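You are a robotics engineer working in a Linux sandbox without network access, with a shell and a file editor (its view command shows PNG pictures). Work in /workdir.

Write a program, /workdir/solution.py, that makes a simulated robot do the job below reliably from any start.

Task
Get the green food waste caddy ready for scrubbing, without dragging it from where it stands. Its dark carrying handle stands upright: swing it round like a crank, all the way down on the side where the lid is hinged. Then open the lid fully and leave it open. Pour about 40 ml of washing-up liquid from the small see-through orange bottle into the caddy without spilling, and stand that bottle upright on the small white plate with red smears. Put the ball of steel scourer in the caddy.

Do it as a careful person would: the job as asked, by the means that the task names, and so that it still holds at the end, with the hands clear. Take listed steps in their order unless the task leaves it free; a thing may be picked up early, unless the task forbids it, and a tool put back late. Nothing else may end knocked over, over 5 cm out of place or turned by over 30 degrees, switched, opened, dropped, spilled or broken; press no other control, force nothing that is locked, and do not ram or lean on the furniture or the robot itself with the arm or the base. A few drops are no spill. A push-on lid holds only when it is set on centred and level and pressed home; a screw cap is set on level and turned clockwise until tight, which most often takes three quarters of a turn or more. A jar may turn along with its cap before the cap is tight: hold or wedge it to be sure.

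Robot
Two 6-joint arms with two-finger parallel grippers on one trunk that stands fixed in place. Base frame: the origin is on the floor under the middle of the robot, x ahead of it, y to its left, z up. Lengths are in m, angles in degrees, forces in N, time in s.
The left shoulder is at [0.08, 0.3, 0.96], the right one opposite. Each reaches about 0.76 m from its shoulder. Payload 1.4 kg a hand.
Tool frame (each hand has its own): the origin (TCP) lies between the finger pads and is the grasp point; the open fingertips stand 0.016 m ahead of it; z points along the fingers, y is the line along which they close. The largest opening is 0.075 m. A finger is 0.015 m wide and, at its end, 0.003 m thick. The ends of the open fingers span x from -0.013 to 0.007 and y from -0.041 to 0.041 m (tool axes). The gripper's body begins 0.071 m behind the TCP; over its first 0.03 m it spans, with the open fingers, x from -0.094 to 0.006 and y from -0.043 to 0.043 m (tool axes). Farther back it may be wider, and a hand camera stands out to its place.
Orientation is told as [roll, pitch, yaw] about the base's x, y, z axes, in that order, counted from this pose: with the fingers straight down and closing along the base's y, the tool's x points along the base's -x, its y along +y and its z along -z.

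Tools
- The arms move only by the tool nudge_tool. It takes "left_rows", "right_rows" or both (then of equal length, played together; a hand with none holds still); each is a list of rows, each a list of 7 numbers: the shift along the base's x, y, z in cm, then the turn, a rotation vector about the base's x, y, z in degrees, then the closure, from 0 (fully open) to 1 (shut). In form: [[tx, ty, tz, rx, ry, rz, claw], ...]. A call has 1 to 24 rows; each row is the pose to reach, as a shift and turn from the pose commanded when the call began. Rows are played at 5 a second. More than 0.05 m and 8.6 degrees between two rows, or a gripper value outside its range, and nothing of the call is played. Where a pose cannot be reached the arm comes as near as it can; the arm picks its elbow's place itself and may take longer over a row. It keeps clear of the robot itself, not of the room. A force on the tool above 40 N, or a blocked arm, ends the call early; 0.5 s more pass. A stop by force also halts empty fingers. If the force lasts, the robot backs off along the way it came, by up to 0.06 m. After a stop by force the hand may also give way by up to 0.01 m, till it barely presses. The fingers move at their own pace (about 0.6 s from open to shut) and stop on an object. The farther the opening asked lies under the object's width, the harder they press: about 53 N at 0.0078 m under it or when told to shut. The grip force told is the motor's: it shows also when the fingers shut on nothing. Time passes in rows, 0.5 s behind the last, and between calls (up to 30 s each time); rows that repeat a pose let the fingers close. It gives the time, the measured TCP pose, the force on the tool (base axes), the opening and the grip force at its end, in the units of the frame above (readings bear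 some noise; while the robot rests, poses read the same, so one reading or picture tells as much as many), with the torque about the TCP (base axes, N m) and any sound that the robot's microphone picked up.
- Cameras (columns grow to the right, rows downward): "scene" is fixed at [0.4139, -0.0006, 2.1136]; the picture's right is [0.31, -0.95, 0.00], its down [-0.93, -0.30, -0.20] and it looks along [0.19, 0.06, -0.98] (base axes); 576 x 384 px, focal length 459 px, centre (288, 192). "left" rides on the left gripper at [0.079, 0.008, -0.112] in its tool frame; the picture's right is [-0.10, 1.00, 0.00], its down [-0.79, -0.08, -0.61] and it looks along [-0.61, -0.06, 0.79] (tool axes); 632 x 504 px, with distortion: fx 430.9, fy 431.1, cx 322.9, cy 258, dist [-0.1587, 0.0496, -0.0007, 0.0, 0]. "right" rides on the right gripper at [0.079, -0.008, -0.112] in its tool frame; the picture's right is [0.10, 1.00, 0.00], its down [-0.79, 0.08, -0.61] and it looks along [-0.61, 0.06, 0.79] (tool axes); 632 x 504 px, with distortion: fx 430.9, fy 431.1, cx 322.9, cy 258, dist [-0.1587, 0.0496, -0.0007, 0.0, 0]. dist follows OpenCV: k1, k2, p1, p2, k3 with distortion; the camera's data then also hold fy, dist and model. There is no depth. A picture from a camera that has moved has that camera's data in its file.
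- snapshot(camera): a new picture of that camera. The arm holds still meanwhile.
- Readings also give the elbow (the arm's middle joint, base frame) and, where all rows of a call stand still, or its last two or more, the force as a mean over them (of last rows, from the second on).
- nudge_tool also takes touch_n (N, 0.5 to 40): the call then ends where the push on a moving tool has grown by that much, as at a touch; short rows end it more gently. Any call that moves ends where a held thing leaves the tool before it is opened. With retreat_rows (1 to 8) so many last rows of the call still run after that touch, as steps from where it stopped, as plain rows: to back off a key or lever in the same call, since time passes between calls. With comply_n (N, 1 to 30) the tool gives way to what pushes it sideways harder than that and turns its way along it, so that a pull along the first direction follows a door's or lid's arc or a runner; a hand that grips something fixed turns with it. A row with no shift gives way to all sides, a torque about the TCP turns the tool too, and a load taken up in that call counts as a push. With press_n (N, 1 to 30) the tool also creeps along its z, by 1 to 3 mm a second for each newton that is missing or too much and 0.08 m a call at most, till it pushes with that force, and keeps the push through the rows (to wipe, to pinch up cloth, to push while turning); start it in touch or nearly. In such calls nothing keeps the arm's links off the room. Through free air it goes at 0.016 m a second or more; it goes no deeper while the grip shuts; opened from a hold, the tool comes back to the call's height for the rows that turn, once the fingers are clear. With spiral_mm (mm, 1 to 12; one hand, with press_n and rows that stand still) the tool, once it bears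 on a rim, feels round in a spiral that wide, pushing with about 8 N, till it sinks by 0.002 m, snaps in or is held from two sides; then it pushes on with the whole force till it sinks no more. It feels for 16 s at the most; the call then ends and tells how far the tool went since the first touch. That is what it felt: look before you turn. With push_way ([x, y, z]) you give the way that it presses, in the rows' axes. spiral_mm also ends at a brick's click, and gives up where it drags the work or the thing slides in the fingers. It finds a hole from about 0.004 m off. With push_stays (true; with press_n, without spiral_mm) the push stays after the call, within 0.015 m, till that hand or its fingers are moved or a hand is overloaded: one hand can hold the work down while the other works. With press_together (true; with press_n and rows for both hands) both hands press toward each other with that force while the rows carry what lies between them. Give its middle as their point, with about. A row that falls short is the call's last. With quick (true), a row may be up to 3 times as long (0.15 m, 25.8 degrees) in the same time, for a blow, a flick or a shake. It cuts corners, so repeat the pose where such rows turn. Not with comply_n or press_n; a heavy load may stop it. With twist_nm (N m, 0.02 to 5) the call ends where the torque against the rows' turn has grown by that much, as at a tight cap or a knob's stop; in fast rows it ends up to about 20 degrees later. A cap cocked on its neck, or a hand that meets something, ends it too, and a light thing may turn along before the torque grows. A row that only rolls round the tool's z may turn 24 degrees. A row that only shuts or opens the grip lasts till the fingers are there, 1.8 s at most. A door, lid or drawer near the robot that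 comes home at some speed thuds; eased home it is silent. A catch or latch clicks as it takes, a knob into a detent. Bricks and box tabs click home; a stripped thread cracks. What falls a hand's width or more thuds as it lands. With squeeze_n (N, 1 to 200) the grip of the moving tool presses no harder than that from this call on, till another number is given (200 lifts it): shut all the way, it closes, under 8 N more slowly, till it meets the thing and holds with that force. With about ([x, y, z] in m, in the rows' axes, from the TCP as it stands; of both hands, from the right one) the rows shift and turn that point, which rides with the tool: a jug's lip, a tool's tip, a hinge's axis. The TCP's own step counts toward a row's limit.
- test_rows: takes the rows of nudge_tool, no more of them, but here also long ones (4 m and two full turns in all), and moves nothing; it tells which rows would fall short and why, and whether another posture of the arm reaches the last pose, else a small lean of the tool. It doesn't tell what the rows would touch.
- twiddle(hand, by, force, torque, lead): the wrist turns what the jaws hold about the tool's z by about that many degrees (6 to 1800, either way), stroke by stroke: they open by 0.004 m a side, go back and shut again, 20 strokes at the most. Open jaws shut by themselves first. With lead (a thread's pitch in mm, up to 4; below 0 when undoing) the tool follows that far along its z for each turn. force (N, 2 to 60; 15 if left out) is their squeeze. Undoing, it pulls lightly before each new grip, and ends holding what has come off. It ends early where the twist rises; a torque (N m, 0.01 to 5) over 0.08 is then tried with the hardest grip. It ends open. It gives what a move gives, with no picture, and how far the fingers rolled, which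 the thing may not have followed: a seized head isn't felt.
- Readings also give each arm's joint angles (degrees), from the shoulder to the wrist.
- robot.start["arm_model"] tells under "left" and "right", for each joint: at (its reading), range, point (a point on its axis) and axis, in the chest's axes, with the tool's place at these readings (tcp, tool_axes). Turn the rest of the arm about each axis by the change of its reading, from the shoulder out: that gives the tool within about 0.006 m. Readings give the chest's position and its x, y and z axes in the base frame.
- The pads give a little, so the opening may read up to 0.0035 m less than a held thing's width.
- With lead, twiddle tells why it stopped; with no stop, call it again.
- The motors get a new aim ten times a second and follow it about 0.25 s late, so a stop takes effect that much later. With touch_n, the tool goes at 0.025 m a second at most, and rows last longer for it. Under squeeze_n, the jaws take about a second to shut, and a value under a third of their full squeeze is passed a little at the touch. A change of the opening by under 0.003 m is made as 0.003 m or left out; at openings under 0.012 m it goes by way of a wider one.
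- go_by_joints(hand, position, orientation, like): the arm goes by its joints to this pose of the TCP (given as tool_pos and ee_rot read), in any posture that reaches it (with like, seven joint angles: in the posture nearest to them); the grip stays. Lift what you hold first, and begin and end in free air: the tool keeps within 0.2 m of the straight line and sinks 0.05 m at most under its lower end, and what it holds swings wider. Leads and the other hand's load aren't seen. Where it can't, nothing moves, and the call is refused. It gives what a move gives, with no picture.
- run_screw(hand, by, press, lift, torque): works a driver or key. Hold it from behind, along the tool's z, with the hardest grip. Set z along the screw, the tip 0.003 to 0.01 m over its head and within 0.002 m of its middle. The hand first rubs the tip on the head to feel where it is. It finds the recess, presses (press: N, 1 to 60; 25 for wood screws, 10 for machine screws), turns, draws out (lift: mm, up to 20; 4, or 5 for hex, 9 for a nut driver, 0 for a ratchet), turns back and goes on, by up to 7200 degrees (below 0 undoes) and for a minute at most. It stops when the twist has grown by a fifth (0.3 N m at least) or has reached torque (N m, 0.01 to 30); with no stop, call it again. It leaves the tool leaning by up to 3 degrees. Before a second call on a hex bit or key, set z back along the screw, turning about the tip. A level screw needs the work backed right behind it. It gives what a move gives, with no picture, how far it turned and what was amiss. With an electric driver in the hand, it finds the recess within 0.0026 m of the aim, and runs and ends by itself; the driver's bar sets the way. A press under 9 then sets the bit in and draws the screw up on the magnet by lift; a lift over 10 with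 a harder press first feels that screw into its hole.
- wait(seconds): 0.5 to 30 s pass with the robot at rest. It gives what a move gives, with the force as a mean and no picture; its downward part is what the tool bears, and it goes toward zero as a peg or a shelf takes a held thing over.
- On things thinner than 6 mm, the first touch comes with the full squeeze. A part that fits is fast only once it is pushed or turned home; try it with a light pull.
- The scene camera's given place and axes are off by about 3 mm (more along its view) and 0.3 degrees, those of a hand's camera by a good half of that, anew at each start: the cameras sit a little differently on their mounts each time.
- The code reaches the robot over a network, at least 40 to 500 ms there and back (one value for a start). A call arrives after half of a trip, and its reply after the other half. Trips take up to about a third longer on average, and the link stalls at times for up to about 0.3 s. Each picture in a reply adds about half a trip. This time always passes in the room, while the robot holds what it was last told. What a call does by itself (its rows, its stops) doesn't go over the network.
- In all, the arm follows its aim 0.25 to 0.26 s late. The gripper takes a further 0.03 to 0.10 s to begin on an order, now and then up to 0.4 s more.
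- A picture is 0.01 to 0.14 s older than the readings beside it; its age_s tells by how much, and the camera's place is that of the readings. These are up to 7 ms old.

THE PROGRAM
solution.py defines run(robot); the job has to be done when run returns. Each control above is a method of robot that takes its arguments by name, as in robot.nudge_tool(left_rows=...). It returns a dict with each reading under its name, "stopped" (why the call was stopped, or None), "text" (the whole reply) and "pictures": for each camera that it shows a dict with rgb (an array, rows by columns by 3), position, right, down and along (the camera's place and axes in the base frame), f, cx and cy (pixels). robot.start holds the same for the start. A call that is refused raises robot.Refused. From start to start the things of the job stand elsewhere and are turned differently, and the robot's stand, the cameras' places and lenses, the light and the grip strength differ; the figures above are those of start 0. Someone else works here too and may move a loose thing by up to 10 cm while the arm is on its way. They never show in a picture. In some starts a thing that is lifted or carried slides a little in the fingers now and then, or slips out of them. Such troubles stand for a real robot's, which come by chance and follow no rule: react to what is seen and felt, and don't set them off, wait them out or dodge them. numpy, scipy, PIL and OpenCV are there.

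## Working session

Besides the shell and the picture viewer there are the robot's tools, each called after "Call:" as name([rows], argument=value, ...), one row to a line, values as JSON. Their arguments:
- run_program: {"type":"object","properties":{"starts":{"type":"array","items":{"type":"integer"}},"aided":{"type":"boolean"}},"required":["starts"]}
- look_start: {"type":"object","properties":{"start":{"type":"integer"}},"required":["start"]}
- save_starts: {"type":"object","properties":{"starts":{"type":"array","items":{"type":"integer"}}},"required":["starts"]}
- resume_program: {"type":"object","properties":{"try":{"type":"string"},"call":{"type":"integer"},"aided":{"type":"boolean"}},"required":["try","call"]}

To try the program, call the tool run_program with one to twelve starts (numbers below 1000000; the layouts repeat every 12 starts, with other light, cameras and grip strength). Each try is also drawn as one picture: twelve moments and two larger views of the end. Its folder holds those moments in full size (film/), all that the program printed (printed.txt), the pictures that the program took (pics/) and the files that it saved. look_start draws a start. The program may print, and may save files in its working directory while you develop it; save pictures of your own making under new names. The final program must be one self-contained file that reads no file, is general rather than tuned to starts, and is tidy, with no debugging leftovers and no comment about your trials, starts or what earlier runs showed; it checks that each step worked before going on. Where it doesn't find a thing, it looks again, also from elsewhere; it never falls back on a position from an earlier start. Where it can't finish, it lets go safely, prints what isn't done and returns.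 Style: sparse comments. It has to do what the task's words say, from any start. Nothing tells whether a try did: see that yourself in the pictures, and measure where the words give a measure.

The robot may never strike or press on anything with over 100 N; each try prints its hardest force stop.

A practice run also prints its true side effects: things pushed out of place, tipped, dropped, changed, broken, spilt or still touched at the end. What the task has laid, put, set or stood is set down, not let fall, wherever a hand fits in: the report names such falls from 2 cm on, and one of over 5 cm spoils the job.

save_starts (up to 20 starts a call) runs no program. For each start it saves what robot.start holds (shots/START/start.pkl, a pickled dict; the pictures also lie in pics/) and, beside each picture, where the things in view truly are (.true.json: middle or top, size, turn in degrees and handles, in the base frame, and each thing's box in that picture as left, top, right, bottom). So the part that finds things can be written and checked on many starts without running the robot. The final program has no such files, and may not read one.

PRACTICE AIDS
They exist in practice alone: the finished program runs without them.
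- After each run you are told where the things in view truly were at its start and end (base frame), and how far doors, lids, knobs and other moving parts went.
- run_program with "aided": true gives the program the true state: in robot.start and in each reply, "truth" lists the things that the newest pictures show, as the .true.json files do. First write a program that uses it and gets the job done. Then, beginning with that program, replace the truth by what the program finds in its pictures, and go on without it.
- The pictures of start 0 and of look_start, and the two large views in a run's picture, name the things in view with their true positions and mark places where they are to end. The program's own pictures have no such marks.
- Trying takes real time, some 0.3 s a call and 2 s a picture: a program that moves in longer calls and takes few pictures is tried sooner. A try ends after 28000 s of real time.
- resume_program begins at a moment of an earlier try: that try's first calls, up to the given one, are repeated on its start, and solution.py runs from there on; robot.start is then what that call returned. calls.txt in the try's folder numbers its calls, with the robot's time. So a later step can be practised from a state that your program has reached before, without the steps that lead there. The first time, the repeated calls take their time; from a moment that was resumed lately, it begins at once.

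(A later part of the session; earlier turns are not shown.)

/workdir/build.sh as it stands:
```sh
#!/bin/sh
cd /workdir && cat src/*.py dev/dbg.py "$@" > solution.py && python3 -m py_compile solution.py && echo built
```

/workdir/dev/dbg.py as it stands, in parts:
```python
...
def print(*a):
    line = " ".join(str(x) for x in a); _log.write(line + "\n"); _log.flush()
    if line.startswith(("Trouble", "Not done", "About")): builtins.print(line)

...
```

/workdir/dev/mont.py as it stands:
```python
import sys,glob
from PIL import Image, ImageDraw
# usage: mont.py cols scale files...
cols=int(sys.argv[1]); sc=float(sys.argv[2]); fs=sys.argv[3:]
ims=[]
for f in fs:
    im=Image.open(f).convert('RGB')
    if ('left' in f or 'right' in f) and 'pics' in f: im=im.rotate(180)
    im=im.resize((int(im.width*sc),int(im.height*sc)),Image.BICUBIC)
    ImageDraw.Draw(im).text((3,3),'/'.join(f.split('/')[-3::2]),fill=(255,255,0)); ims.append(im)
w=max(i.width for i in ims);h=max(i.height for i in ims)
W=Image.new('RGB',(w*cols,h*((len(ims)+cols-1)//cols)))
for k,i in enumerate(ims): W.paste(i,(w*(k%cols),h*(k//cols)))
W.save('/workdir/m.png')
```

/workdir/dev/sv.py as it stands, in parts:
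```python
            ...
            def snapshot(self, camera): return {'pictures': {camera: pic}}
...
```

Call:
run_program(starts=[96,97,98,99,100,101,102,103,104,105,106,107])

```text
start 96: the program ran to its end; ended at 408 s after 245 calls; force stops 0; side effects: none; picture: runs/040_start96/film.png
truly, at the start (base frame, m): food waste caddy handle middle [0.691, 0.137, 1.105], turned to 0.0 degrees (shut -94.0, open 94.0); food waste caddy lid middle [0.69, 0.136, 1.065], turned to -0.0 degrees (shut 0.0, open 108.0); washing-up liquid bottle middle [0.638, -0.152, 0.969], turned 17.0 degrees; food waste caddy middle [0.691, 0.137, 0.979], turned -39.0 degrees; side plate middle [0.454, -0.181, 0.91], turned 5.0 degrees; steel scourer middle [0.516, 0.335, 0.912], turned 87.0 degrees; right pan cupboard door middle [0.402, 0.116, 0.51], turned to 0.0 degrees (shut 0.0, open 108.0); crumpled paper towel middle [0.751, -0.267, 0.918], its own corners [[0.705, -0.213, 0.9], [0.807, -0.304, 0.892], [0.825, -0.269, 0.9], [0.715, -0.204, 0.902]], 55% lying open
truly, at the end (base frame, m): food waste caddy handle middle [0.738, 0.192, 1.025], turned to -94.0 degrees (shut -94.0, open 94.0); food waste caddy lid middle [0.753, 0.209, 1.126], turned to 108.0 degrees (shut 0.0, open 108.0); washing-up liquid bottle middle [0.45, -0.181, 0.976], turned 32.0 degrees; food waste caddy middle [0.686, 0.138, 0.979], turned -43.0 degrees; side plate middle [0.454, -0.181, 0.91], turned 5.0 degrees; steel scourer middle [0.689, 0.136, 0.916], turned -42.0 degrees
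truly, parts that move: food waste caddy handle turns from -94 (shut) to 94 (open) degrees: 0 at the start, -94 to 0 on the way, -94 at the end; food waste caddy lid turns from 0 (shut) to 108 (open) degrees: -0 at the start, -0 to 108 on the way, 108 at the end; right pan cupboard door turns from 0 (shut) to 108 (open) degrees: 0 at the start, 0 to 0 on the way, 0 at the end; soap pump slides from 0 (shut) to 9 (open) mm: -0 at the start, -0 to -0 on the way, -0 at the end
Trouble: the lid did not come along
About 52 ml poured.

start 97: the program ran to its end; ended at 226 s after 160 calls; force stops 0; side effects: none; picture: runs/040_start97/film.png
truly, at the start (base frame, m): food waste caddy handle middle [0.526, 0.021, 1.105], turned to 0.0 degrees (shut -94.0, open 94.0); food waste caddy lid middle [0.527, 0.022, 1.065], turned to -0.0 degrees (shut 0.0, open 108.0); washing-up liquid bottle middle [0.65, -0.192, 0.969], turned -81.0 degrees; side plate middle [0.467, -0.234, 0.91], turned 4.0 degrees; steel scourer middle [0.511, 0.192, 0.912], turned -163.0 degrees; left pan cupboard door middle [0.402, 0.484, 0.51], turned to 0.0 degrees (shut 0.0, open 108.0); crumpled paper towel middle [0.751, -0.317, 0.918], its own corners [[0.705, -0.263, 0.9], [0.807, -0.354, 0.892], [0.825, -0.319, 0.9], [0.715, -0.254, 0.902]], 55% lying open
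truly, at the end (base frame, m): food waste caddy handle middle [0.505, -0.049, 1.025], turned to -94.0 degrees (shut -94.0, open 94.0); food waste caddy lid middle [0.499, -0.071, 1.126], turned to 108.0 degrees (shut 0.0, open 108.0); washing-up liquid bottle middle [0.469, -0.232, 0.976], turned -129.0 degrees; food waste caddy middle [0.527, 0.022, 0.979], turned 163.0 degrees; side plate middle [0.467, -0.234, 0.91], turned 4.0 degrees; steel scourer middle [0.534, 0.046, 0.916], turned 145.0 degrees
truly, parts that move: food waste caddy handle turns from -94 (shut) to 94 (open) degrees: 0 at the start, -94 to 0 on the way, -94 at the end; food waste caddy lid turns from 0 (shut) to 108 (open) degrees: -0 at the start, -0 to 108 on the way, 108 at the end; left pan cupboard door turns from 0 (shut) to 108 (open) degrees: 0 at the start, 0 to 0 on the way, 0 at the end; soap pump slides from 0 (shut) to 9 (open) mm: -0 at the start, -0 to -0 on the way, -0 at the end
About 40 ml poured.

start 98: the program ran to its end; ended at 290 s after 203 calls; force stops 0; side effects: none; picture: runs/040_start98/film.png
truly, at the start (base frame, m): food waste caddy handle middle [0.678, 0.026, 1.105], turned to 0.0 degrees (shut -94.0, open 94.0); food waste caddy lid middle [0.679, 0.026, 1.065], turned to -0.0 degrees (shut 0.0, open 108.0); washing-up liquid bottle middle [0.657, -0.205, 0.969], turned -58.0 degrees; food waste caddy middle [0.678, 0.025, 0.979], turned 119.0 degrees; side plate middle [0.459, -0.243, 0.91], turned 15.0 degrees; steel scourer middle [0.524, 0.172, 0.912], turned -121.0 degrees; left pan cupboard door middle [0.402, 0.484, 0.51], turned to 0.0 degrees (shut 0.0, open 108.0)
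truly, at the end (base frame, m): food waste caddy handle middle [0.612, -0.012, 1.025], turned to -94.0 degrees (shut -94.0, open 94.0); food waste caddy lid middle [0.591, -0.022, 1.126], turned to 108.0 degrees (shut 0.0, open 108.0); washing-up liquid bottle middle [0.459, -0.239, 0.976], turned -135.0 degrees; food waste caddy middle [0.679, 0.02, 0.979], turned 116.0 degrees; side plate middle [0.459, -0.243, 0.91], turned 15.0 degrees; steel scourer middle [0.671, 0.051, 0.916], turned -174.0 degrees
truly, parts that move: food waste caddy handle turns from -94 (shut) to 94 (open) degrees: 0 at the start, -94 to 0 on the way, -94 at the end; food waste caddy lid turns from 0 (shut) to 108 (open) degrees: -0 at the start, -0 to 108 on the way, 108 at the end; left pan cupboard door turns from 0 (shut) to 108 (open) degrees: 0 at the start, 0 to 0 on the way, 0 at the end; soap pump slides from 0 (shut) to 9 (open) mm: -0 at the start, -0 to -0 on the way, -0 at the end; right pan cupboard door turns from 0 (shut) to 108 (open) degrees: 0 at the start, 0 to 0 on the way, 0 at the end
About 38 ml poured.

start 99: the program ran to its end; ended at 229 s after 170 calls; force stops 0; side effects: none; picture: runs/040_start99/film.png
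truly, at the start (base frame, m): food waste caddy handle middle [0.544, 0.056, 1.105], turned to 0.0 degrees (shut -94.0, open 94.0); food waste caddy lid middle [0.545, 0.055, 1.065], turned to -0.0 degrees (shut 0.0, open 108.0); washing-up liquid bottle middle [0.659, -0.207, 0.969], turned 159.0 degrees; food waste caddy middle [0.544, 0.055, 0.979], turned 105.0 degrees; side plate middle [0.456, -0.24, 0.91], turned 166.0 degrees; steel scourer middle [0.569, 0.271, 0.912], turned -96.0 degrees; left pan cupboard door middle [0.402, 0.484, 0.51], turned to 0.0 degrees (shut 0.0, open 108.0)
truly, at the end (base frame, m): food waste caddy handle middle [0.472, 0.035, 1.025], turned to -94.0 degrees (shut -94.0, open 94.0); food waste caddy lid middle [0.45, 0.03, 1.126], turned to 108.0 degrees (shut 0.0, open 108.0); washing-up liquid bottle middle [0.466, -0.24, 0.976], turned 106.0 degrees; food waste caddy middle [0.545, 0.051, 0.979], turned 103.0 degrees; side plate middle [0.456, -0.24, 0.91], turned 166.0 degrees; steel scourer middle [0.553, 0.043, 0.916], turned 176.0 degrees
truly, parts that move: food waste caddy handle turns from -94 (shut) to 94 (open) degrees: 0 at the start, -94 to 0 on the way, -94 at the end; food waste caddy lid turns from 0 (shut) to 108 (open) degrees: -0 at the start, -0 to 108 on the way, 108 at the end; left pan cupboard door turns from 0 (shut) to 108 (open) degrees: 0 at the start, 0 to 0 on the way, 0 at the end; soap pump slides from 0 (shut) to 9 (open) mm: -0 at the start, -0 to -0 on the way, -0 at the end; hot tap turns from 0 (shut) to 90 (open) degrees: 0 at the start, 0 to 0 on the way, 0 at the end
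About 39 ml poured.

start 100: the program ran to its end; ended at 240 s after 164 calls; force stops 0; side effects: none; picture: runs/040_start100/film.png
truly, at the start (base frame, m): food waste caddy handle middle [0.597, -0.001, 1.105], turned to 0.0 degrees (shut -94.0, open 94.0); food waste caddy lid middle [0.596, 0.001, 1.065], turned to -0.0 degrees (shut 0.0, open 108.0); washing-up liquid bottle middle [0.643, -0.289, 0.969], turned -4.0 degrees; side plate middle [0.448, -0.252, 0.91], turned 177.0 degrees; steel scourer middle [0.501, 0.257, 0.912], turned 18.0 degrees; left pan cupboard door middle [0.402, 0.484, 0.51], turned to 0.0 degrees (shut 0.0, open 108.0)
truly, at the end (base frame, m): food waste caddy handle middle [0.66, -0.034, 1.025], turned to -94.0 degrees (shut -94.0, open 94.0); food waste caddy lid middle [0.68, -0.045, 1.126], turned to 108.0 degrees (shut 0.0, open 108.0); washing-up liquid bottle middle [0.448, -0.251, 0.976], turned -28.0 degrees; food waste caddy middle [0.594, 0.001, 0.979], turned -118.0 degrees; side plate middle [0.448, -0.252, 0.91], turned 177.0 degrees; steel scourer middle [0.577, 0.003, 0.916], turned -6.0 degrees
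truly, parts that move: food waste caddy handle turns from -94 (shut) to 94 (open) degrees: 0 at the start, -94 to 0 on the way, -94 at the end; food waste caddy lid turns from 0 (shut) to 108 (open) degrees: -0 at the start, -0 to 108 on the way, 108 at the end; left pan cupboard door turns from 0 (shut) to 108 (open) degrees: 0 at the start, 0 to 0 on the way, 0 at the end; soap pump slides from 0 (shut) to 9 (open) mm: -0 at the start, -0 to -0 on the way, -0 at the end
About 41 ml poured.

start 101: the program ran to its end; ended at 276 s after 161 calls; force stops 0; side effects: none; picture: runs/040_start101/film.png
truly, at the start (base frame, m): food waste caddy handle middle [0.515, 0.024, 1.105], turned to 0.0 degrees (shut -94.0, open 94.0); food waste caddy lid middle [0.516, 0.025, 1.065], turned to -0.0 degrees (shut 0.0, open 108.0); washing-up liquid bottle middle [0.588, -0.332, 0.969], turned 103.0 degrees; food waste caddy middle [0.516, 0.024, 0.979], turned 177.0 degrees; side plate middle [0.43, -0.3, 0.91], turned -90.0 degrees; steel scourer middle [0.395, 0.235, 0.912], turned 93.0 degrees
truly, at the end (base frame, m): food waste caddy handle middle [0.511, -0.05, 1.025], turned to -94.0 degrees (shut -94.0, open 94.0); food waste caddy lid middle [0.511, -0.072, 1.126], turned to 108.0 degrees (shut 0.0, open 108.0); washing-up liquid bottle middle [0.44, -0.302, 0.976], turned 69.0 degrees; food waste caddy middle [0.516, 0.025, 0.979], turned 177.0 degrees; side plate middle [0.43, -0.3, 0.91], turned -90.0 degrees; steel scourer middle [0.535, 0.018, 0.916], turned 80.0 degrees
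truly, parts that move: food waste caddy handle turns from -94 (shut) to 94 (open) degrees: 0 at the start, -94 to 0 on the way, -94 at the end; food waste caddy lid turns from 0 (shut) to 108 (open) degrees: -0 at the start, -0 to 108 on the way, 108 at the end; soap pump slides from 0 (shut) to 9 (open) mm: -0 at the start, -0 to -0 on the way, -0 at the end
About 39 ml poured.

start 102: the program ran to its end; ended at 310 s after 192 calls; force stops 0; side effects: none; picture: runs/040_start102/film.png
truly, at the start (base frame, m): food waste caddy handle middle [0.634, -0.008, 1.105], turned to 0.0 degrees (shut -94.0, open 94.0); food waste caddy lid middle [0.633, -0.009, 1.065], turned to -0.0 degrees (shut 0.0, open 108.0); washing-up liquid bottle middle [0.814, -0.249, 0.969], turned 101.0 degrees; food waste caddy middle [0.634, -0.008, 0.979], turned -54.0 degrees; side plate middle [0.597, -0.284, 0.91], turned -103.0 degrees; steel scourer middle [0.584, 0.192, 0.912], turned 19.0 degrees; left pan cupboard door middle [0.552, 0.434, 0.51], turned to 0.0 degrees (shut 0.0, open 108.0)
truly, at the end (base frame, m): food waste caddy handle middle [0.694, 0.036, 1.025], turned to -94.0 degrees (shut -94.0, open 94.0); food waste caddy lid middle [0.713, 0.05, 1.126], turned to 108.0 degrees (shut 0.0, open 108.0); washing-up liquid bottle middle [0.603, -0.278, 0.976], turned 103.0 degrees; food waste caddy middle [0.634, -0.008, 0.979], turned -54.0 degrees; side plate middle [0.598, -0.284, 0.91], turned -104.0 degrees; steel scourer middle [0.619, 0.01, 0.916], turned -49.0 degrees
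truly, parts that move: food waste caddy handle turns from -94 (shut) to 94 (open) degrees: 0 at the start, -94 to 0 on the way, -94 at the end; food waste caddy lid turns from 0 (shut) to 108 (open) degrees: -0 at the start, -0 to 108 on the way, 108 at the end; left pan cupboard door turns from 0 (shut) to 108 (open) degrees: 0 at the start, 0 to 0 on the way, 0 at the end; soap pump slides from 0 (shut) to 9 (open) mm: -0 at the start, -0 to -0 on the way, -0 at the end; right pan cupboard door turns from 0 (shut) to 108 (open) degrees: 0 at the start, 0 to 0 on the way, 0 at the end
About 40 ml poured.

start 103: the program ran to its end; ended at 258 s after 164 calls; force stops 0; side effects: none; picture: runs/040_start103/film.png
truly, at the start (base frame, m): food waste caddy handle middle [0.629, 0.091, 1.105], turned to 0.0 degrees (shut -94.0, open 94.0); food waste caddy lid middle [0.63, 0.09, 1.065], turned to -0.0 degrees (shut 0.0, open 108.0); washing-up liquid bottle middle [0.603, -0.241, 0.969], turned -4.0 degrees; food waste caddy middle [0.629, 0.09, 0.979], turned 72.0 degrees; side plate middle [0.418, -0.187, 0.91], turned 166.0 degrees; steel scourer middle [0.544, 0.264, 0.912], turned 82.0 degrees
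truly, at the end (base frame, m): food waste caddy handle middle [0.56, 0.117, 1.025], turned to -94.0 degrees (shut -94.0, open 94.0); food waste caddy lid middle [0.539, 0.125, 1.126], turned to 108.0 degrees (shut 0.0, open 108.0); washing-up liquid bottle middle [0.424, -0.18, 0.976], turned -26.0 degrees; food waste caddy middle [0.63, 0.09, 0.979], turned 69.0 degrees; side plate middle [0.418, -0.187, 0.91], turned 166.0 degrees; steel scourer middle [0.602, 0.071, 0.916], turned 40.0 degrees
truly, parts that move: food waste caddy handle turns from -94 (shut) to 94 (open) degrees: 0 at the start, -94 to 0 on the way, -94 at the end; food waste caddy lid turns from 0 (shut) to 108 (open) degrees: -0 at the start, -0 to 108 on the way, 108 at the end; soap pump slides from 0 (shut) to 9 (open) mm: -0 at the start, -0 to -0 on the way, -0 at the end; hot tap turns from 0 (shut) to 90 (open) degrees: 0 at the start, 0 to 0 on the way, 0 at the end
About 40 ml poured.

start 104: the program ran to its end; ended at 307 s after 183 calls; force stops 0; side effects: none; picture: runs/040_start104/film.png
truly, at the start (base frame, m): food waste caddy handle middle [0.561, 0.049, 1.105], turned to 0.0 degrees (shut -94.0, open 94.0); food waste caddy lid middle [0.561, 0.048, 1.065], turned to -0.0 degrees (shut 0.0, open 108.0); washing-up liquid bottle middle [0.737, -0.237, 0.969], turned 89.0 degrees; food waste caddy middle [0.56, 0.049, 0.979], turned 29.0 degrees; side plate middle [0.539, -0.237, 0.91], turned -3.0 degrees; steel scourer middle [0.486, 0.272, 0.912], turned 178.0 degrees; carafe middle [0.628, 0.215, 0.644], turned -90.0 degrees; left pan cupboard door middle [0.502, 0.484, 0.51], turned to 0.0 degrees (shut 0.0, open 108.0)
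truly, at the end (base frame, m): food waste caddy handle middle [0.524, 0.114, 1.025], turned to -94.0 degrees (shut -94.0, open 94.0); food waste caddy lid middle [0.513, 0.134, 1.126], turned to 108.0 degrees (shut 0.0, open 108.0); washing-up liquid bottle middle [0.548, -0.233, 0.976], turned 75.0 degrees; food waste caddy middle [0.56, 0.048, 0.979], turned 29.0 degrees; side plate middle [0.539, -0.237, 0.91], turned -3.0 degrees; steel scourer middle [0.577, 0.048, 0.916], turned -123.0 degrees
truly, parts that move: food waste caddy handle turns from -94 (shut) to 94 (open) degrees: 0 at the start, -94 to 0 on the way, -94 at the end; food waste caddy lid turns from 0 (shut) to 108 (open) degrees: -0 at the start, -0 to 108 on the way, 108 at the end; left pan cupboard door turns from 0 (shut) to 108 (open) degrees: 0 at the start, 0 to 0 on the way, 0 at the end; soap pump slides from 0 (shut) to 9 (open) mm: -0 at the start, -0 to -0 on the way, -0 at the end
About 38 ml poured.

start 105: the program ran to its end; ended at 274 s after 190 calls; force stops 0; side effects: none; picture: runs/040_start105/film.png
truly, at the start (base frame, m): food waste caddy handle middle [0.506, -0.014, 1.105], turned to 0.0 degrees (shut -94.0, open 94.0); food waste caddy lid middle [0.508, -0.013, 1.065], turned to -0.0 degrees (shut 0.0, open 108.0); washing-up liquid bottle middle [0.661, -0.263, 0.969], turned 88.0 degrees; food waste caddy middle [0.507, -0.014, 0.979], turned 155.0 degrees; side plate middle [0.489, -0.278, 0.91], turned -173.0 degrees; steel scourer middle [0.539, 0.193, 0.912], turned -52.0 degrees; left pan cupboard door middle [0.402, 0.434, 0.51], turned to 0.0 degrees (shut 0.0, open 108.0); crumpled paper towel middle [0.751, -0.367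, 0.918], its own corners [[0.705, -0.313, 0.9], [0.807, -0.404, 0.892], [0.825, -0.369, 0.9], [0.715, -0.304, 0.902]], 55% lying open
truly, at the end (base frame, m): food waste caddy handle middle [0.475, -0.08, 1.025], turned to -94.0 degrees (shut -94.0, open 94.0); food waste caddy lid middle [0.466, -0.101, 1.126], turned to 108.0 degrees (shut 0.0, open 108.0); washing-up liquid bottle middle [0.502, -0.276, 0.976], turned 39.0 degrees; food waste caddy middle [0.507, -0.013, 0.979], turned 155.0 degrees; side plate middle [0.489, -0.278, 0.91], turned -173.0 degrees; steel scourer middle [0.534, -0.025, 0.916], turned -87.0 degrees
truly, parts that move: food waste caddy handle turns from -94 (shut) to 94 (open) degrees: 0 at the start, -94 to 0 on the way, -94 at the end; food waste caddy lid turns from 0 (shut) to 108 (open) degrees: -0 at the start, -0 to 108 on the way, 108 at the end; left pan cupboard door turns from 0 (shut) to 108 (open) degrees: 0 at the start, 0 to 0 on the way, 0 at the end; soap pump slides from 0 (shut) to 9 (open) mm: -0 at the start, -0 to -0 on the way, -0 at the end; hot tap turns from 0 (shut) to 90 (open) degrees: 0 at the start, 0 to 0 on the way, 0 at the end
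About 40 ml poured.

start 106: the program ran to its end; ended at 244 s after 175 calls; force stops 0; side effects: none; picture: runs/040_start106/film.png
truly, at the start (base frame, m): food waste caddy handle middle [0.504, 0.094, 1.105], turned to 0.0 degrees (shut -94.0, open 94.0); food waste caddy lid middle [0.505, 0.095, 1.065], turned to -0.0 degrees (shut 0.0, open 108.0); washing-up liquid bottle middle [0.599, -0.195, 0.969], turned 159.0 degrees; food waste caddy middle [0.505, 0.094, 0.979], turned 163.0 degrees; side plate middle [0.43, -0.2, 0.91], turned -90.0 degrees; steel scourer middle [0.48, 0.323, 0.912], turned 57.0 degrees
truly, at the end (base frame, m): food waste caddy handle middle [0.482, 0.024, 1.025], turned to -94.0 degrees (shut -94.0, open 94.0); food waste caddy lid middle [0.475, 0.002, 1.126], turned to 108.0 degrees (shut 0.0, open 108.0); washing-up liquid bottle middle [0.436, -0.197, 0.976], turned 103.0 degrees; food waste caddy middle [0.507, 0.094, 0.979], turned 161.0 degrees; side plate middle [0.43, -0.2, 0.91], turned -90.0 degrees; steel scourer middle [0.52, 0.081, 0.916], turned 53.0 degrees
truly, parts that move: food waste caddy handle turns from -94 (shut) to 94 (open) degrees: 0 at the start, -94 to 0 on the way, -94 at the end; food waste caddy lid turns from 0 (shut) to 108 (open) degrees: -0 at the start, -0 to 108 on the way, 108 at the end; soap pump slides from 0 (shut) to 9 (open) mm: -0 at the start, -0 to -0 on the way, -0 at the end
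About 40 ml poured.

start 107: the program ran to its end; ended at 221 s after 163 calls; force stops 0; side effects: none; picture: runs/040_start107/film.png
truly, at the start (base frame, m): food waste caddy handle middle [0.513, 0.016, 1.105], turned to 0.0 degrees (shut -94.0, open 94.0); food waste caddy lid middle [0.512, 0.015, 1.065], turned to -0.0 degrees (shut 0.0, open 108.0); washing-up liquid bottle middle [0.587, -0.231, 0.969], turned -161.0 degrees; food waste caddy middle [0.512, 0.016, 0.979], turned -6.0 degrees; side plate middle [0.419, -0.277, 0.91], turned 176.0 degrees; steel scourer middle [0.492, 0.201, 0.912], turned 137.0 degrees
truly, at the end (base frame, m): food waste caddy handle middle [0.52, 0.09, 1.025], turned to -94.0 degrees (shut -94.0, open 94.0); food waste caddy lid middle [0.521, 0.113, 1.126], turned to 108.0 degrees (shut 0.0, open 108.0); washing-up liquid bottle middle [0.428, -0.278, 0.976], turned -127.0 degrees; food waste caddy middle [0.512, 0.015, 0.979], turned -5.0 degrees; side plate middle [0.419, -0.277, 0.91], turned 176.0 degrees; steel scourer middle [0.521, 0.0, 0.916], turned -113.0 degrees
truly, parts that move: food waste caddy handle turns from -94 (shut) to 94 (open) degrees: 0 at the start, -94 to 0 on the way, -94 at the end; food waste caddy lid turns from 0 (shut) to 108 (open) degrees: -0 at the start, -0 to 108 on the way, 108 at the end; soap pump slides from 0 (shut) to 9 (open) mm: -0 at the start, -0 to -0 on the way, -0 at the end
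About 38 ml poured.
```

```bash
cd /workdir; grep -v "glance\|^plans" runs/040_start96/log.txt | cut -c1-190 | sed -n '8,64p'
```

```text
#8 t33 survey sup 0.75 cad [692.3 134.7] yaw -38.6 own [93.8 -0.7]
#9 t42 l cad ok sup 0.50 n 74 surp 0.6 x [-0.2 -1.3  0.6 -0.7  0.2 -0.1] own [93.8  0. ] sd [4.5 2.7 1.8]
#10 t49 l cad ok sup 0.54 n 109 surp 1.0 x [-0.8  1.7  0.6  0.2 -0.6  0.4] own [93.8  0. ] sd [2.9 2.2 0.7]
#11 t55 l cad ok sup 0.53 n 119 surp 1.0 x [-2.7  2.3  0.4  0.4 -0.  -0.1] own [93.8  0. ] sd [1.5 1.4 0.4]
#12 t60 l cad ok sup 0.55 n 112 surp 0.5 x [-1.5  0.   1.  -0.2  0.2  0. ] own [93.8  0. ] sd [1.3 1.7 0.6]
#13 t66 l cad ok sup 0.74 n 100 surp 0.4 x [ 0.5 -0.7  0.2 -0.   0.2 -0.2] own [93.8  8.8] sd [1.6 2.2 1.7]
#14 t70 l cad ok sup 0.76 n 99 surp 0.7 x [ 0.2  1.7 -1.3  0.3 -0.1 -0.1] own [93.8 11.9] sd [1.6 2.6 1.5]
#15 t74 l cad ok sup 0.74 n 138 surp 0.8 x [ 2.2  0.4 -1.2 -0.2 -0.2 -0.2] own [93.8 34. ] sd [1.5 2.5 1.3]
#16 t80 l cad NO sup 0.32 n 182 surp 1.0 x [ 1.7  1.2  2.9  0.1 -0.4  0. ] own [93.8 42.1] sd [3.4 2.7 1.8]
Trouble: the lid did not come along
heard t88 thud
#17 t91 survey sup 0.73 cad [690.6 134.1] yaw -39.9 own [93.5 -0.9]
#18 t100 l cad ok sup 0.88 n 59 surp 0.5 x [-1.8 -0.8  0.5  0.  -0.4  0. ] own [93.5  0. ] sd [3.6 2.8 0.7]
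#19 t106 l cad ok sup 0.70 n 112 surp 0.8 x [ 1.6  2.1 -0.5  0.2  0.4  0.1] own [93.5  0. ] sd [2.5 2.1 0.6]
#20 t112 l cad ok sup 0.54 n 120 surp 0.9 x [-2.4  2.   0.8 -0.  -0.3  0.2] own [93.5  0. ] sd [1.  1.2 0.3]
#21 t117 l cad ok sup 0.80 n 119 surp 0.5 x [-0.   0.3  0.7 -0.2  0.4 -0.1] own [93.5  0. ] sd [0.8 0.9 0.5]
#22 t125 l cad ok sup 0.80 n 97 surp 0.8 x [-1.1  1.3 -0.8  0.3 -0.4  0.1] own [93.5  9.3] sd [1.5 2.7 1.4]
#23 t129 l cad ok sup 0.74 n 95 surp 0.8 x [-1.1  1.6 -1.   0.2 -0.4 -0.1] own [93.5 12.4] sd [1.3 2.9 1.3]
#24 t132 l cad ok sup 0.75 n 134 surp 0.4 x [-0.1  1.2 -0.5  0.1 -0.1 -0. ] own [93.5 32.5] sd [1.2 2.6 1.2]
#25 t136 l cad ok sup 0.39 n 130 surp 0.5 x [ 0.  -0.1 -0.7  0.  -0.  -0. ] own [93.5 40. ] sd [2.8 3.4 1.7]
#26 t143 l cad ok sup 0.97 n 168 surp 3.2 x [-2.1 -1.  -2.3  0.3  1.  -2.6] own [93.5 71. ] sd [2.3 2.2 1.2]
#27 t152 survey sup 0.64 cad [687.6 134. ] yaw -42.2 own [ 94.5 107. ]
#28 t161 r bot ok sup 0.84 n 262 surp 3.2 x [16.6  5.6  2.5 -0.9  0.8  1. ] own [79.3] sd [1.2 1.5 0.7]
#29 t167 r bot ok sup 0.80 n 330 surp 0.6 x [ 0.7 -1.2 -0.1 -0.2  0.2 -0. ] own [79.2] sd [0.7 0.8 0.3]
#30 t172 r bot ok sup 0.78 n 376 surp 0.6 x [ 0.5  1.4 -0.1 -0.1 -0.3  0.1] own [79.2] sd [0.4 0.4 0.1]
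#31 t190 gauge sup 0.83 tcp [-0.7 -0.2 58.4 21.1] lev 77.9 ml 265.9 tilt 0.8 (thought 0.9) gap 66.2
STOP t200 stopped in row 7 (right hand): the force on the tool changed by as much as was asked; the  []
#32 t204 r bot ok sup 0.85 n 263 surp 0.7 x [ 1.5  1.3  1.  -0.4  0.4  0.2] own [79.4] sd [1.  1.6 0.6]
#33 t210 survey sup 0.64 cad [687.6 134. ] yaw -42.2 own [ 94.1 107.2]
#34 t220 l bot ok sup 0.84 n 278 surp 1.0 x [-2.5  1.4  2.6 -0.7 -0.1  0.2] own [79.5] sd [0.9 1.7 0.7]
#35 t224 l bot ok sup 0.81 n 340 surp 0.8 x [ 1.8  2.4 -0.1 -0.  -0.1  0.2] own [79.4] sd [0.5 0.9 0.3]
#36 t228 l bot ok sup 0.74 n 404 surp 0.8 x [ 0.1 -0.8  0.4  0.4 -0.5 -0.1] own [79.9] sd [0.3 0.4 0.1]
#37 t242 gauge sup 0.82 tcp [ 1.6 -0.6 63.6 21.1] lev 77.9 ml 265.8 tilt 1.1 (thought 0.9) gap 66.6
#38 t252 l cad ok sup 0.46 n 51 surp 0.3 x [ 0.5  1.3  0.2  0.  -0.   0.1] own [ 94.  107.2] sd [4.4 1.9 2.6]
#39 t258 gauge sup 0.79 tcp [ 1.7 -0.7 63.4 21.3] lev 80.2 ml 268.6 tilt 50.5 (thought 51.1) gap 66.6
#40 t277 gauge sup 0.78 tcp [ 1.7 -0.6 65.5 28.2] lev 74.6 ml 252.0 tilt 49.0 (thought 49.5) gap 66.2
round: model 16.6 got 16.6 ml 268.6 brim 75.1 late 1.0 slid 9.2 poured 16.6 course 77.0/1.2 79.8/1.2 79.8/1.1 80.1/1.1 80.1/0.8
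#41 t299 gauge sup 0.78 tcp [ 1.7 -0.6 65.5 28.3] lev 69.9 ml 236.2 tilt 50.9 (thought 51.4) gap 66.2
round: model 19.0 got 15.8 ml 252.0 brim 76.7 late 1.0 slid 0.1 poured 32.3 course 78.0/1.1 80.9/1.1 81.8/1.1 81.8/1.0 81.8/1.1 81.8/0.8
#42 t319 gauge sup 0.69 tcp [ 1.6 -0.6 65.6 28.4] lev 70.9 ml 235.6 tilt 59.1 (thought 59.7) gap 66.2
round: model 7.1 got 0.6 ml 236.2 brim 78.2 late 0.7 slid 0.2 poured 33.0 course 76.7/1.1 78.3/1.2 81.7/1.1 81.8/1.1 81.8/0.8
#43 t336 gauge sup 0.55 tcp [ 1.5 -0.6 65.8 28.6] lev 64.4 ml 216.6 tilt 56.6 (thought 57.2) gap 66.2
round: model 6.7 got 19.0 ml 235.6 brim 78.3 late -0.8 slid 0.3 poured 52.0 course 78.9/1.1 82.1/1.3 82.1/0.9
#44 t349 gauge sup 0.77 tcp [ 1.7 -0.1 66.7 28.5] lev 62.5 ml 212.3 tilt 0.9 (thought 0.8) gap 66.2
STOP t359 stopped in row 2 (left hand): the force on the tool changed by as much as was asked; the c []
#45 t364 l bot ok sup 0.89 n 256 surp 1.3 x [-4.5  2.   2.9 -0.4  0.   0. ] own [64.3] sd [0.8 1.6 0.7]
#46 t368 survey sup 0.65 cad [687.6 134. ] yaw -42.2 own [ 94.1 107.2]
#47 t392 l cad ok sup 0.58 n 184 surp 0.8 x [ 0.3  0.  -4.1  0.2  0.1 -0.1] own [ 94.  107.2] sd [1.4 1.9 1. ]
heard t402 thud
#48 t408 survey sup 0.64 cad [687.6 134. ] yaw -42.2 own [ 94.2 107.1]
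About 52 ml poured.
```

```bash
cd /workdir; awk '/snap left #39/,/snap left #44/' runs/040_start96/moves.txt | cut -c1-135 | sed -n '14,60p'; python3 dev/mont.py 3 0.62 runs/040_start96/fit041_lgau.jpg runs/040_start96/fit042_lgau.jpg runs/040_start96/fit043_lgau.jpg runs/040_start96/fit015_lcad.jpg runs/040_start96/fit016_lcad.jpg runs/040_start96/fit025_lcad.jpg
```

```text
172 283.9 nudge_tool l n10 cmd [ 635.   59. 1182.] [-49.   13.9 -81.6] read [ 639.   59. 1155.] [-48.9  18.3 -83.3] F [-4.5, 1.0, -5.7]
173 285.0 nudge_tool l n1 cmd [ 634.   61. 1172.] [-50.1  12.7 -84.4] read [ 641.   61. 1133.] [-50.   18.1 -87.3] F [7.8, -1.4, -0.2] 
174 286.1 nudge_tool l n1 cmd [ 633.   61. 1173.] [-51.   11.5 -87.2] read [ 640.   60. 1137.] [-50.7  16.3 -89.7] F [15.9, -3.4, 2.3] 
175 287.2 nudge_tool l n1 cmd [ 633.   61. 1173.] [-51.3  11.2 -87.9] read [ 640.   60. 1136.] [-51.1  15.9 -90.5] F [0.1, -1.1, -3.0] 
176 288.2 nudge_tool l n1 cmd [ 633.   61. 1173.] [-51.3  11.2 -88. ] read [ 640.   60. 1136.] [-51.1  15.9 -90.5] F [7.3, -1.4, 0.1] g
177 289.3 nudge_tool l n1 cmd [ 633.   61. 1173.] [-51.3  11.2 -88.1] read [ 640.   60. 1136.] [-51.1  15.9 -90.5] F [6.2, -1.7, -0.8] 
178 291.9 nudge_tool l n8 cmd [ 643.   72. 1171.] [-37.5  17.7 -57.5] read [ 646.   74. 1135.] [-37.8  23.  -60. ] F [14.5, -2.9, 3.0] 
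179 293.0 nudge_tool l n1 cmd [ 643.   72. 1171.] [-37.5  17.7 -57.5] read [ 646.   74. 1134.] [-37.7  23.1 -60. ] F [8.9, -1.8, 0.7] g
180 294.0 nudge_tool l n1 cmd [ 641.   72. 1176.] [-38.   16.4 -58.8] read [ 646.   74. 1138.] [-37.8  22.2 -60.6] F [9.7, -2.2, 1.1] g
181 295.5 nudge_tool l n1 cmd [ 637.   71. 1177.] [-37.5  18.7 -57.9] read [ 637.   75. 1157.] [-37.1  22.3 -59.3] F [-12.4, 2.8, -7.3]
182 snap scene #41
183 298.9 wait 
184 snap left #41
185 304.3 nudge_tool l n9 cmd [ 629.   62. 1188.] [-48.6  15.5 -82. ] read [ 630.   61. 1168.] [-48.   18.5 -82.7] F [-6.9, -0.1, -6.2]
186 305.4 nudge_tool l n1 cmd [ 637.   61. 1179.] [-49.7  14.3 -84.9] read [ 639.   61. 1157.] [-49.3  18.2 -86.1] F [0.8, -0.7, -1.4] 
187 306.6 nudge_tool l n1 cmd [ 637.   59. 1179.] [-50.7  14.3 -86.5] read [ 640.   60. 1157.] [-49.9  17.7 -87.8] F [-8.8, 1.0, -4.2] 
188 307.7 nudge_tool l n1 cmd [ 637.   60. 1180.] [-52.   13.2 -89.2] read [ 642.   58. 1149.] [-51.9  17.  -91.4] F [11.7, -2.1, 1.1] 
189 308.8 nudge_tool l n1 cmd [ 637.   60. 1180.] [-52.   13.2 -89.2] read [ 643.   58. 1148.] [-51.8  17.1 -91.5] F [8.7, -2.1, 0.5] g
190 311.7 nudge_tool l n10 cmd [ 645.   71. 1175.] [-35.1  17.7 -52.1] read [ 644.   74. 1150.] [-35.2  21.8 -53.5] F [-11.9, 2.8, -9.0
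191 312.7 nudge_tool l n1 cmd [ 645.   71. 1175.] [-35.1  17.7 -52.1] read [ 644.   74. 1152.] [-35.2  21.5 -53.5] F [-5.6, 2.3, -5.6] 
192 314.0 nudge_tool l n2 cmd [ 644.   70. 1163.] [-37.   19.4 -54.8] read [ 645.   74. 1142.] [-36.3  23.1 -55.2] F [5.1, -1.6, 0.0] g
193 315.5 nudge_tool l n3 cmd [ 644.   73. 1160.] [-45.9  15.9 -66. ] read [ 645.   74. 1136.] [-45.6  20.2 -67.4] F [-4.8, 0.0, -3.9] 
194 snap scene #42
195 319.0 wait 
196 snap left #42
197 324.4 nudge_tool l n8 cmd [ 637.   60. 1173.] [-52.9  13.4 -88.6] read [ 638.   60. 1156.] [-52.3  16.5 -89.8] F [4.9, -1.2, 1.2] g
198 325.5 nudge_tool l n1 cmd [ 636.   60. 1163.] [-52.2  16.5 -88.8] read [ 637.   61. 1143.] [-52.3  19.5 -91. ] F [-9.6, 2.1, -5.9] 
199 326.8 nudge_tool l n2 cmd [ 635.   61. 1164.] [-53.5  15.5 -92.9] read [ 640.   61. 1136.] [-53.5  19.3 -94.8] F [13.6, -2.8, 1.8] 
200 329.3 nudge_tool l n8 cmd [ 644.   74. 1161.] [-46.   16.  -65.9] read [ 645.   75. 1143.] [-45.7  19.  -67.4] F [-7.0, 0.9, -4.7] 
201 330.4 nudge_tool l n1 cmd [ 644.   74. 1161.] [-46.   16.  -65.9] read [ 645.   75. 1143.] [-45.7  19.  -67.4] F [-4.3, 1.4, -4.4] 
202 331.5 nudge_tool l n1 cmd [ 643.   75. 1156.] [-42.9  18.2 -64.1] read [ 648.   79. 1125.] [-43.   22.4 -66.2] F [10.3, -1.1, 1.4] 
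203 332.8 nudge_tool l n2 cmd [ 640.   71. 1168.] [-41.8  17.4 -63.4] read [ 644.   74. 1135.] [-42.1  22.  -65.4] F [-3.9, 0.7, -5.8] 
204 snap scene #43
205 336.2 wait 
206 snap left #43
207 341.7 nudge_tool l n6 cmd [ 574.   71. 1166.] [-42.8  26.1 -65.2] read [ 577.   73. 1139.] [-43.2  30.4 -67.4] F [9.1, -1.3, 3.8] g
208 345.7 nudge_tool l n15 cmd [ 455. -192. 1063.] [-20.4  23.8  -6.2] read [ 450. -190. 1045.] [-20.2  26.9  -4.8] F [-6.9, 13.3, -7.7
209 snap scene #44
210 348.7 wait 
211 snap left #44
```

View /workdir/m.png

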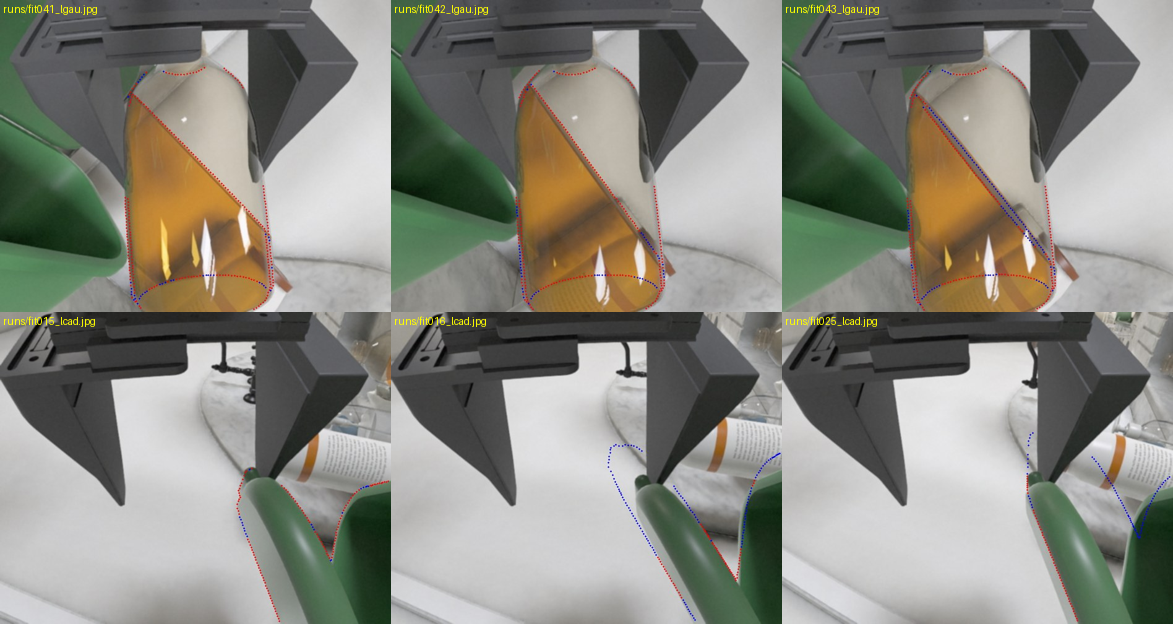

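```bash
cd /workdir; awk '/snap left #14/,/snap left #16/' runs/040_start96/moves.txt | cut -c1-150; grep -n "snap left #2[45]" runs/040_start96/moves.txt; cat > dev/r8.py <<'E'
def run(robot):
    r = robot.snapshot(camera="scene")
    for t in r["truth"]:
        if "caddy" in t["name"]: builtins.print({a: b for a, b in t.items() if a not in ("box", "size", "handles")})
E
./build.sh dev/r8.py
```

```text
47 snap left #14
48 73.0 nudge_tool l n7 cmd [ 641.  120. 1191.] [-11.9  -5.1  65.6] read [ 643.  116. 1171.] [-12.   -2.4  66. ] F [-0.9, -0.3, -3.1] gap 75.0
49 74.2 nudge_tool l n1 cmd [ 641.  121. 1199.] [-11.9  -5.1  65.6] read [ 644.  118. 1180.] [-11.9  -2.9  65.9] F [-5.6, 2.3, -4.6] gap 75.0
50 snap left #15
51 77.4 nudge_tool l n7 cmd [ 654.  141. 1211.] [-11.9  -7.9  65.2] read [ 655.  133. 1206.] [-13.2  -7.4  65.5] F [9.8, -5.3, 2.3] gap 75.0
52 78.7 nudge_tool l n2 cmd [ 653.  145. 1199.] [-11.9  -7.9  65.2] read [ 654.  137. 1197.] [-13.2  -7.8  65.5] F [4.0, -2.4, 2.6] gap 75.0
53 79.7 nudge_tool l n1 cmd [ 653.  146. 1191.] [-11.9  -7.9  65.2] read [ 654.  138. 1189.] [-13.1  -7.5  65.6] F [2.9, -2.1, 1.2] gap 75.0
54 snap left #16
89:89 snap left #24
92:92 snap left #25
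built
```

Call:
resume_program(try="040_start96", call=53, aided=true)

```text
start 96: the program ran to its end; ended at 80 s after 1 calls; force stops 0; side effects: caddy lid is still touched; picture: runs/041_start96/film.png
truly, at the start (base frame, m): food waste caddy handle middle [0.691, 0.137, 1.105], turned to 0.0 degrees (shut -94.0, open 94.0); food waste caddy lid middle [0.69, 0.136, 1.065], turned to -0.0 degrees (shut 0.0, open 108.0); washing-up liquid bottle middle [0.638, -0.152, 0.969], turned 17.0 degrees; food waste caddy middle [0.691, 0.137, 0.979], turned -39.0 degrees; side plate middle [0.454, -0.181, 0.91], turned 5.0 degrees; steel scourer middle [0.516, 0.335, 0.912], turned 87.0 degrees; right pan cupboard door middle [0.402, 0.116, 0.51], turned to 0.0 degrees (shut 0.0, open 108.0); crumpled paper towel middle [0.751, -0.267, 0.918], its own corners [[0.705, -0.213, 0.9], [0.807, -0.304, 0.892], [0.825, -0.269, 0.9], [0.715, -0.204, 0.902]], 55% lying open
truly, at the end (base frame, m): food waste caddy handle middle [0.747, 0.205, 1.021], turned to -94.0 degrees (shut -94.0, open 94.0); food waste caddy lid middle [0.713, 0.165, 1.105], turned to 32.1 degrees (shut 0.0, open 108.0); washing-up liquid bottle middle [0.638, -0.152, 0.969], turned 17.0 degrees; food waste caddy middle [0.696, 0.144, 0.984], turned -39.0 degrees; side plate middle [0.454, -0.181, 0.91], turned 5.0 degrees; steel scourer middle [0.516, 0.335, 0.912], turned 87.0 degrees; powder lid middle [0.767, -0.095, 1.124], turned -18.0 degrees; scouring powder canister middle [0.767, -0.095, 1.013], turned -18.0 degrees; soap pump middle [0.753, -0.196, 1.056], slid to -0.0 (shut 0.0, open 0.009); clear soap dispenser middle [0.758, -0.191, 0.972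], turned -70.0 degrees; coffee pot middle [0.84, 0.44, 1.0], turned -120.0 degrees
truly, parts that move: food waste caddy handle turns from -94 (shut) to 94 (open) degrees: 0 at the start, -94 to 0 on the way, -94 at the end; food waste caddy lid turns from 0 (shut) to 108 (open) degrees: -0 at the start, -0 to 45.6 on the way, 32.1 at the end; right pan cupboard door turns from 0 (shut) to 108 (open) degrees: 0 at the start, 0 to 0 on the way, 0 at the end; soap pump slides from 0 (shut) to 9 (open) mm: -0 at the start, -0 to -0 on the way, -0 at the end
{'name': 'food waste caddy handle', 'centre': [0.747, 0.205, 1.021], 'moves': 'turns', 'axis': [0.77, -0.63, 0.0], 'pivot': [0.7, 0.149, 1.035], 'now': -94.0, 'shut_open': [-94.0, 94.0]}
{'name': 'food waste caddy lid', 'centre': [0.713, 0.165, 1.105], 'moves': 'turns', 'axis': [-0.77, 0.63, 0.0], 'pivot': [0.746, 0.205, 1.056], 'now': 32.1, 'shut_open': [0.0, 108.0]}
{'name': 'food waste caddy', 'centre': [0.696, 0.144, 0.984], 'yaw': -39.0, 'tilt': 7, 'foot_top_z': [0.898, 1.071]}
```

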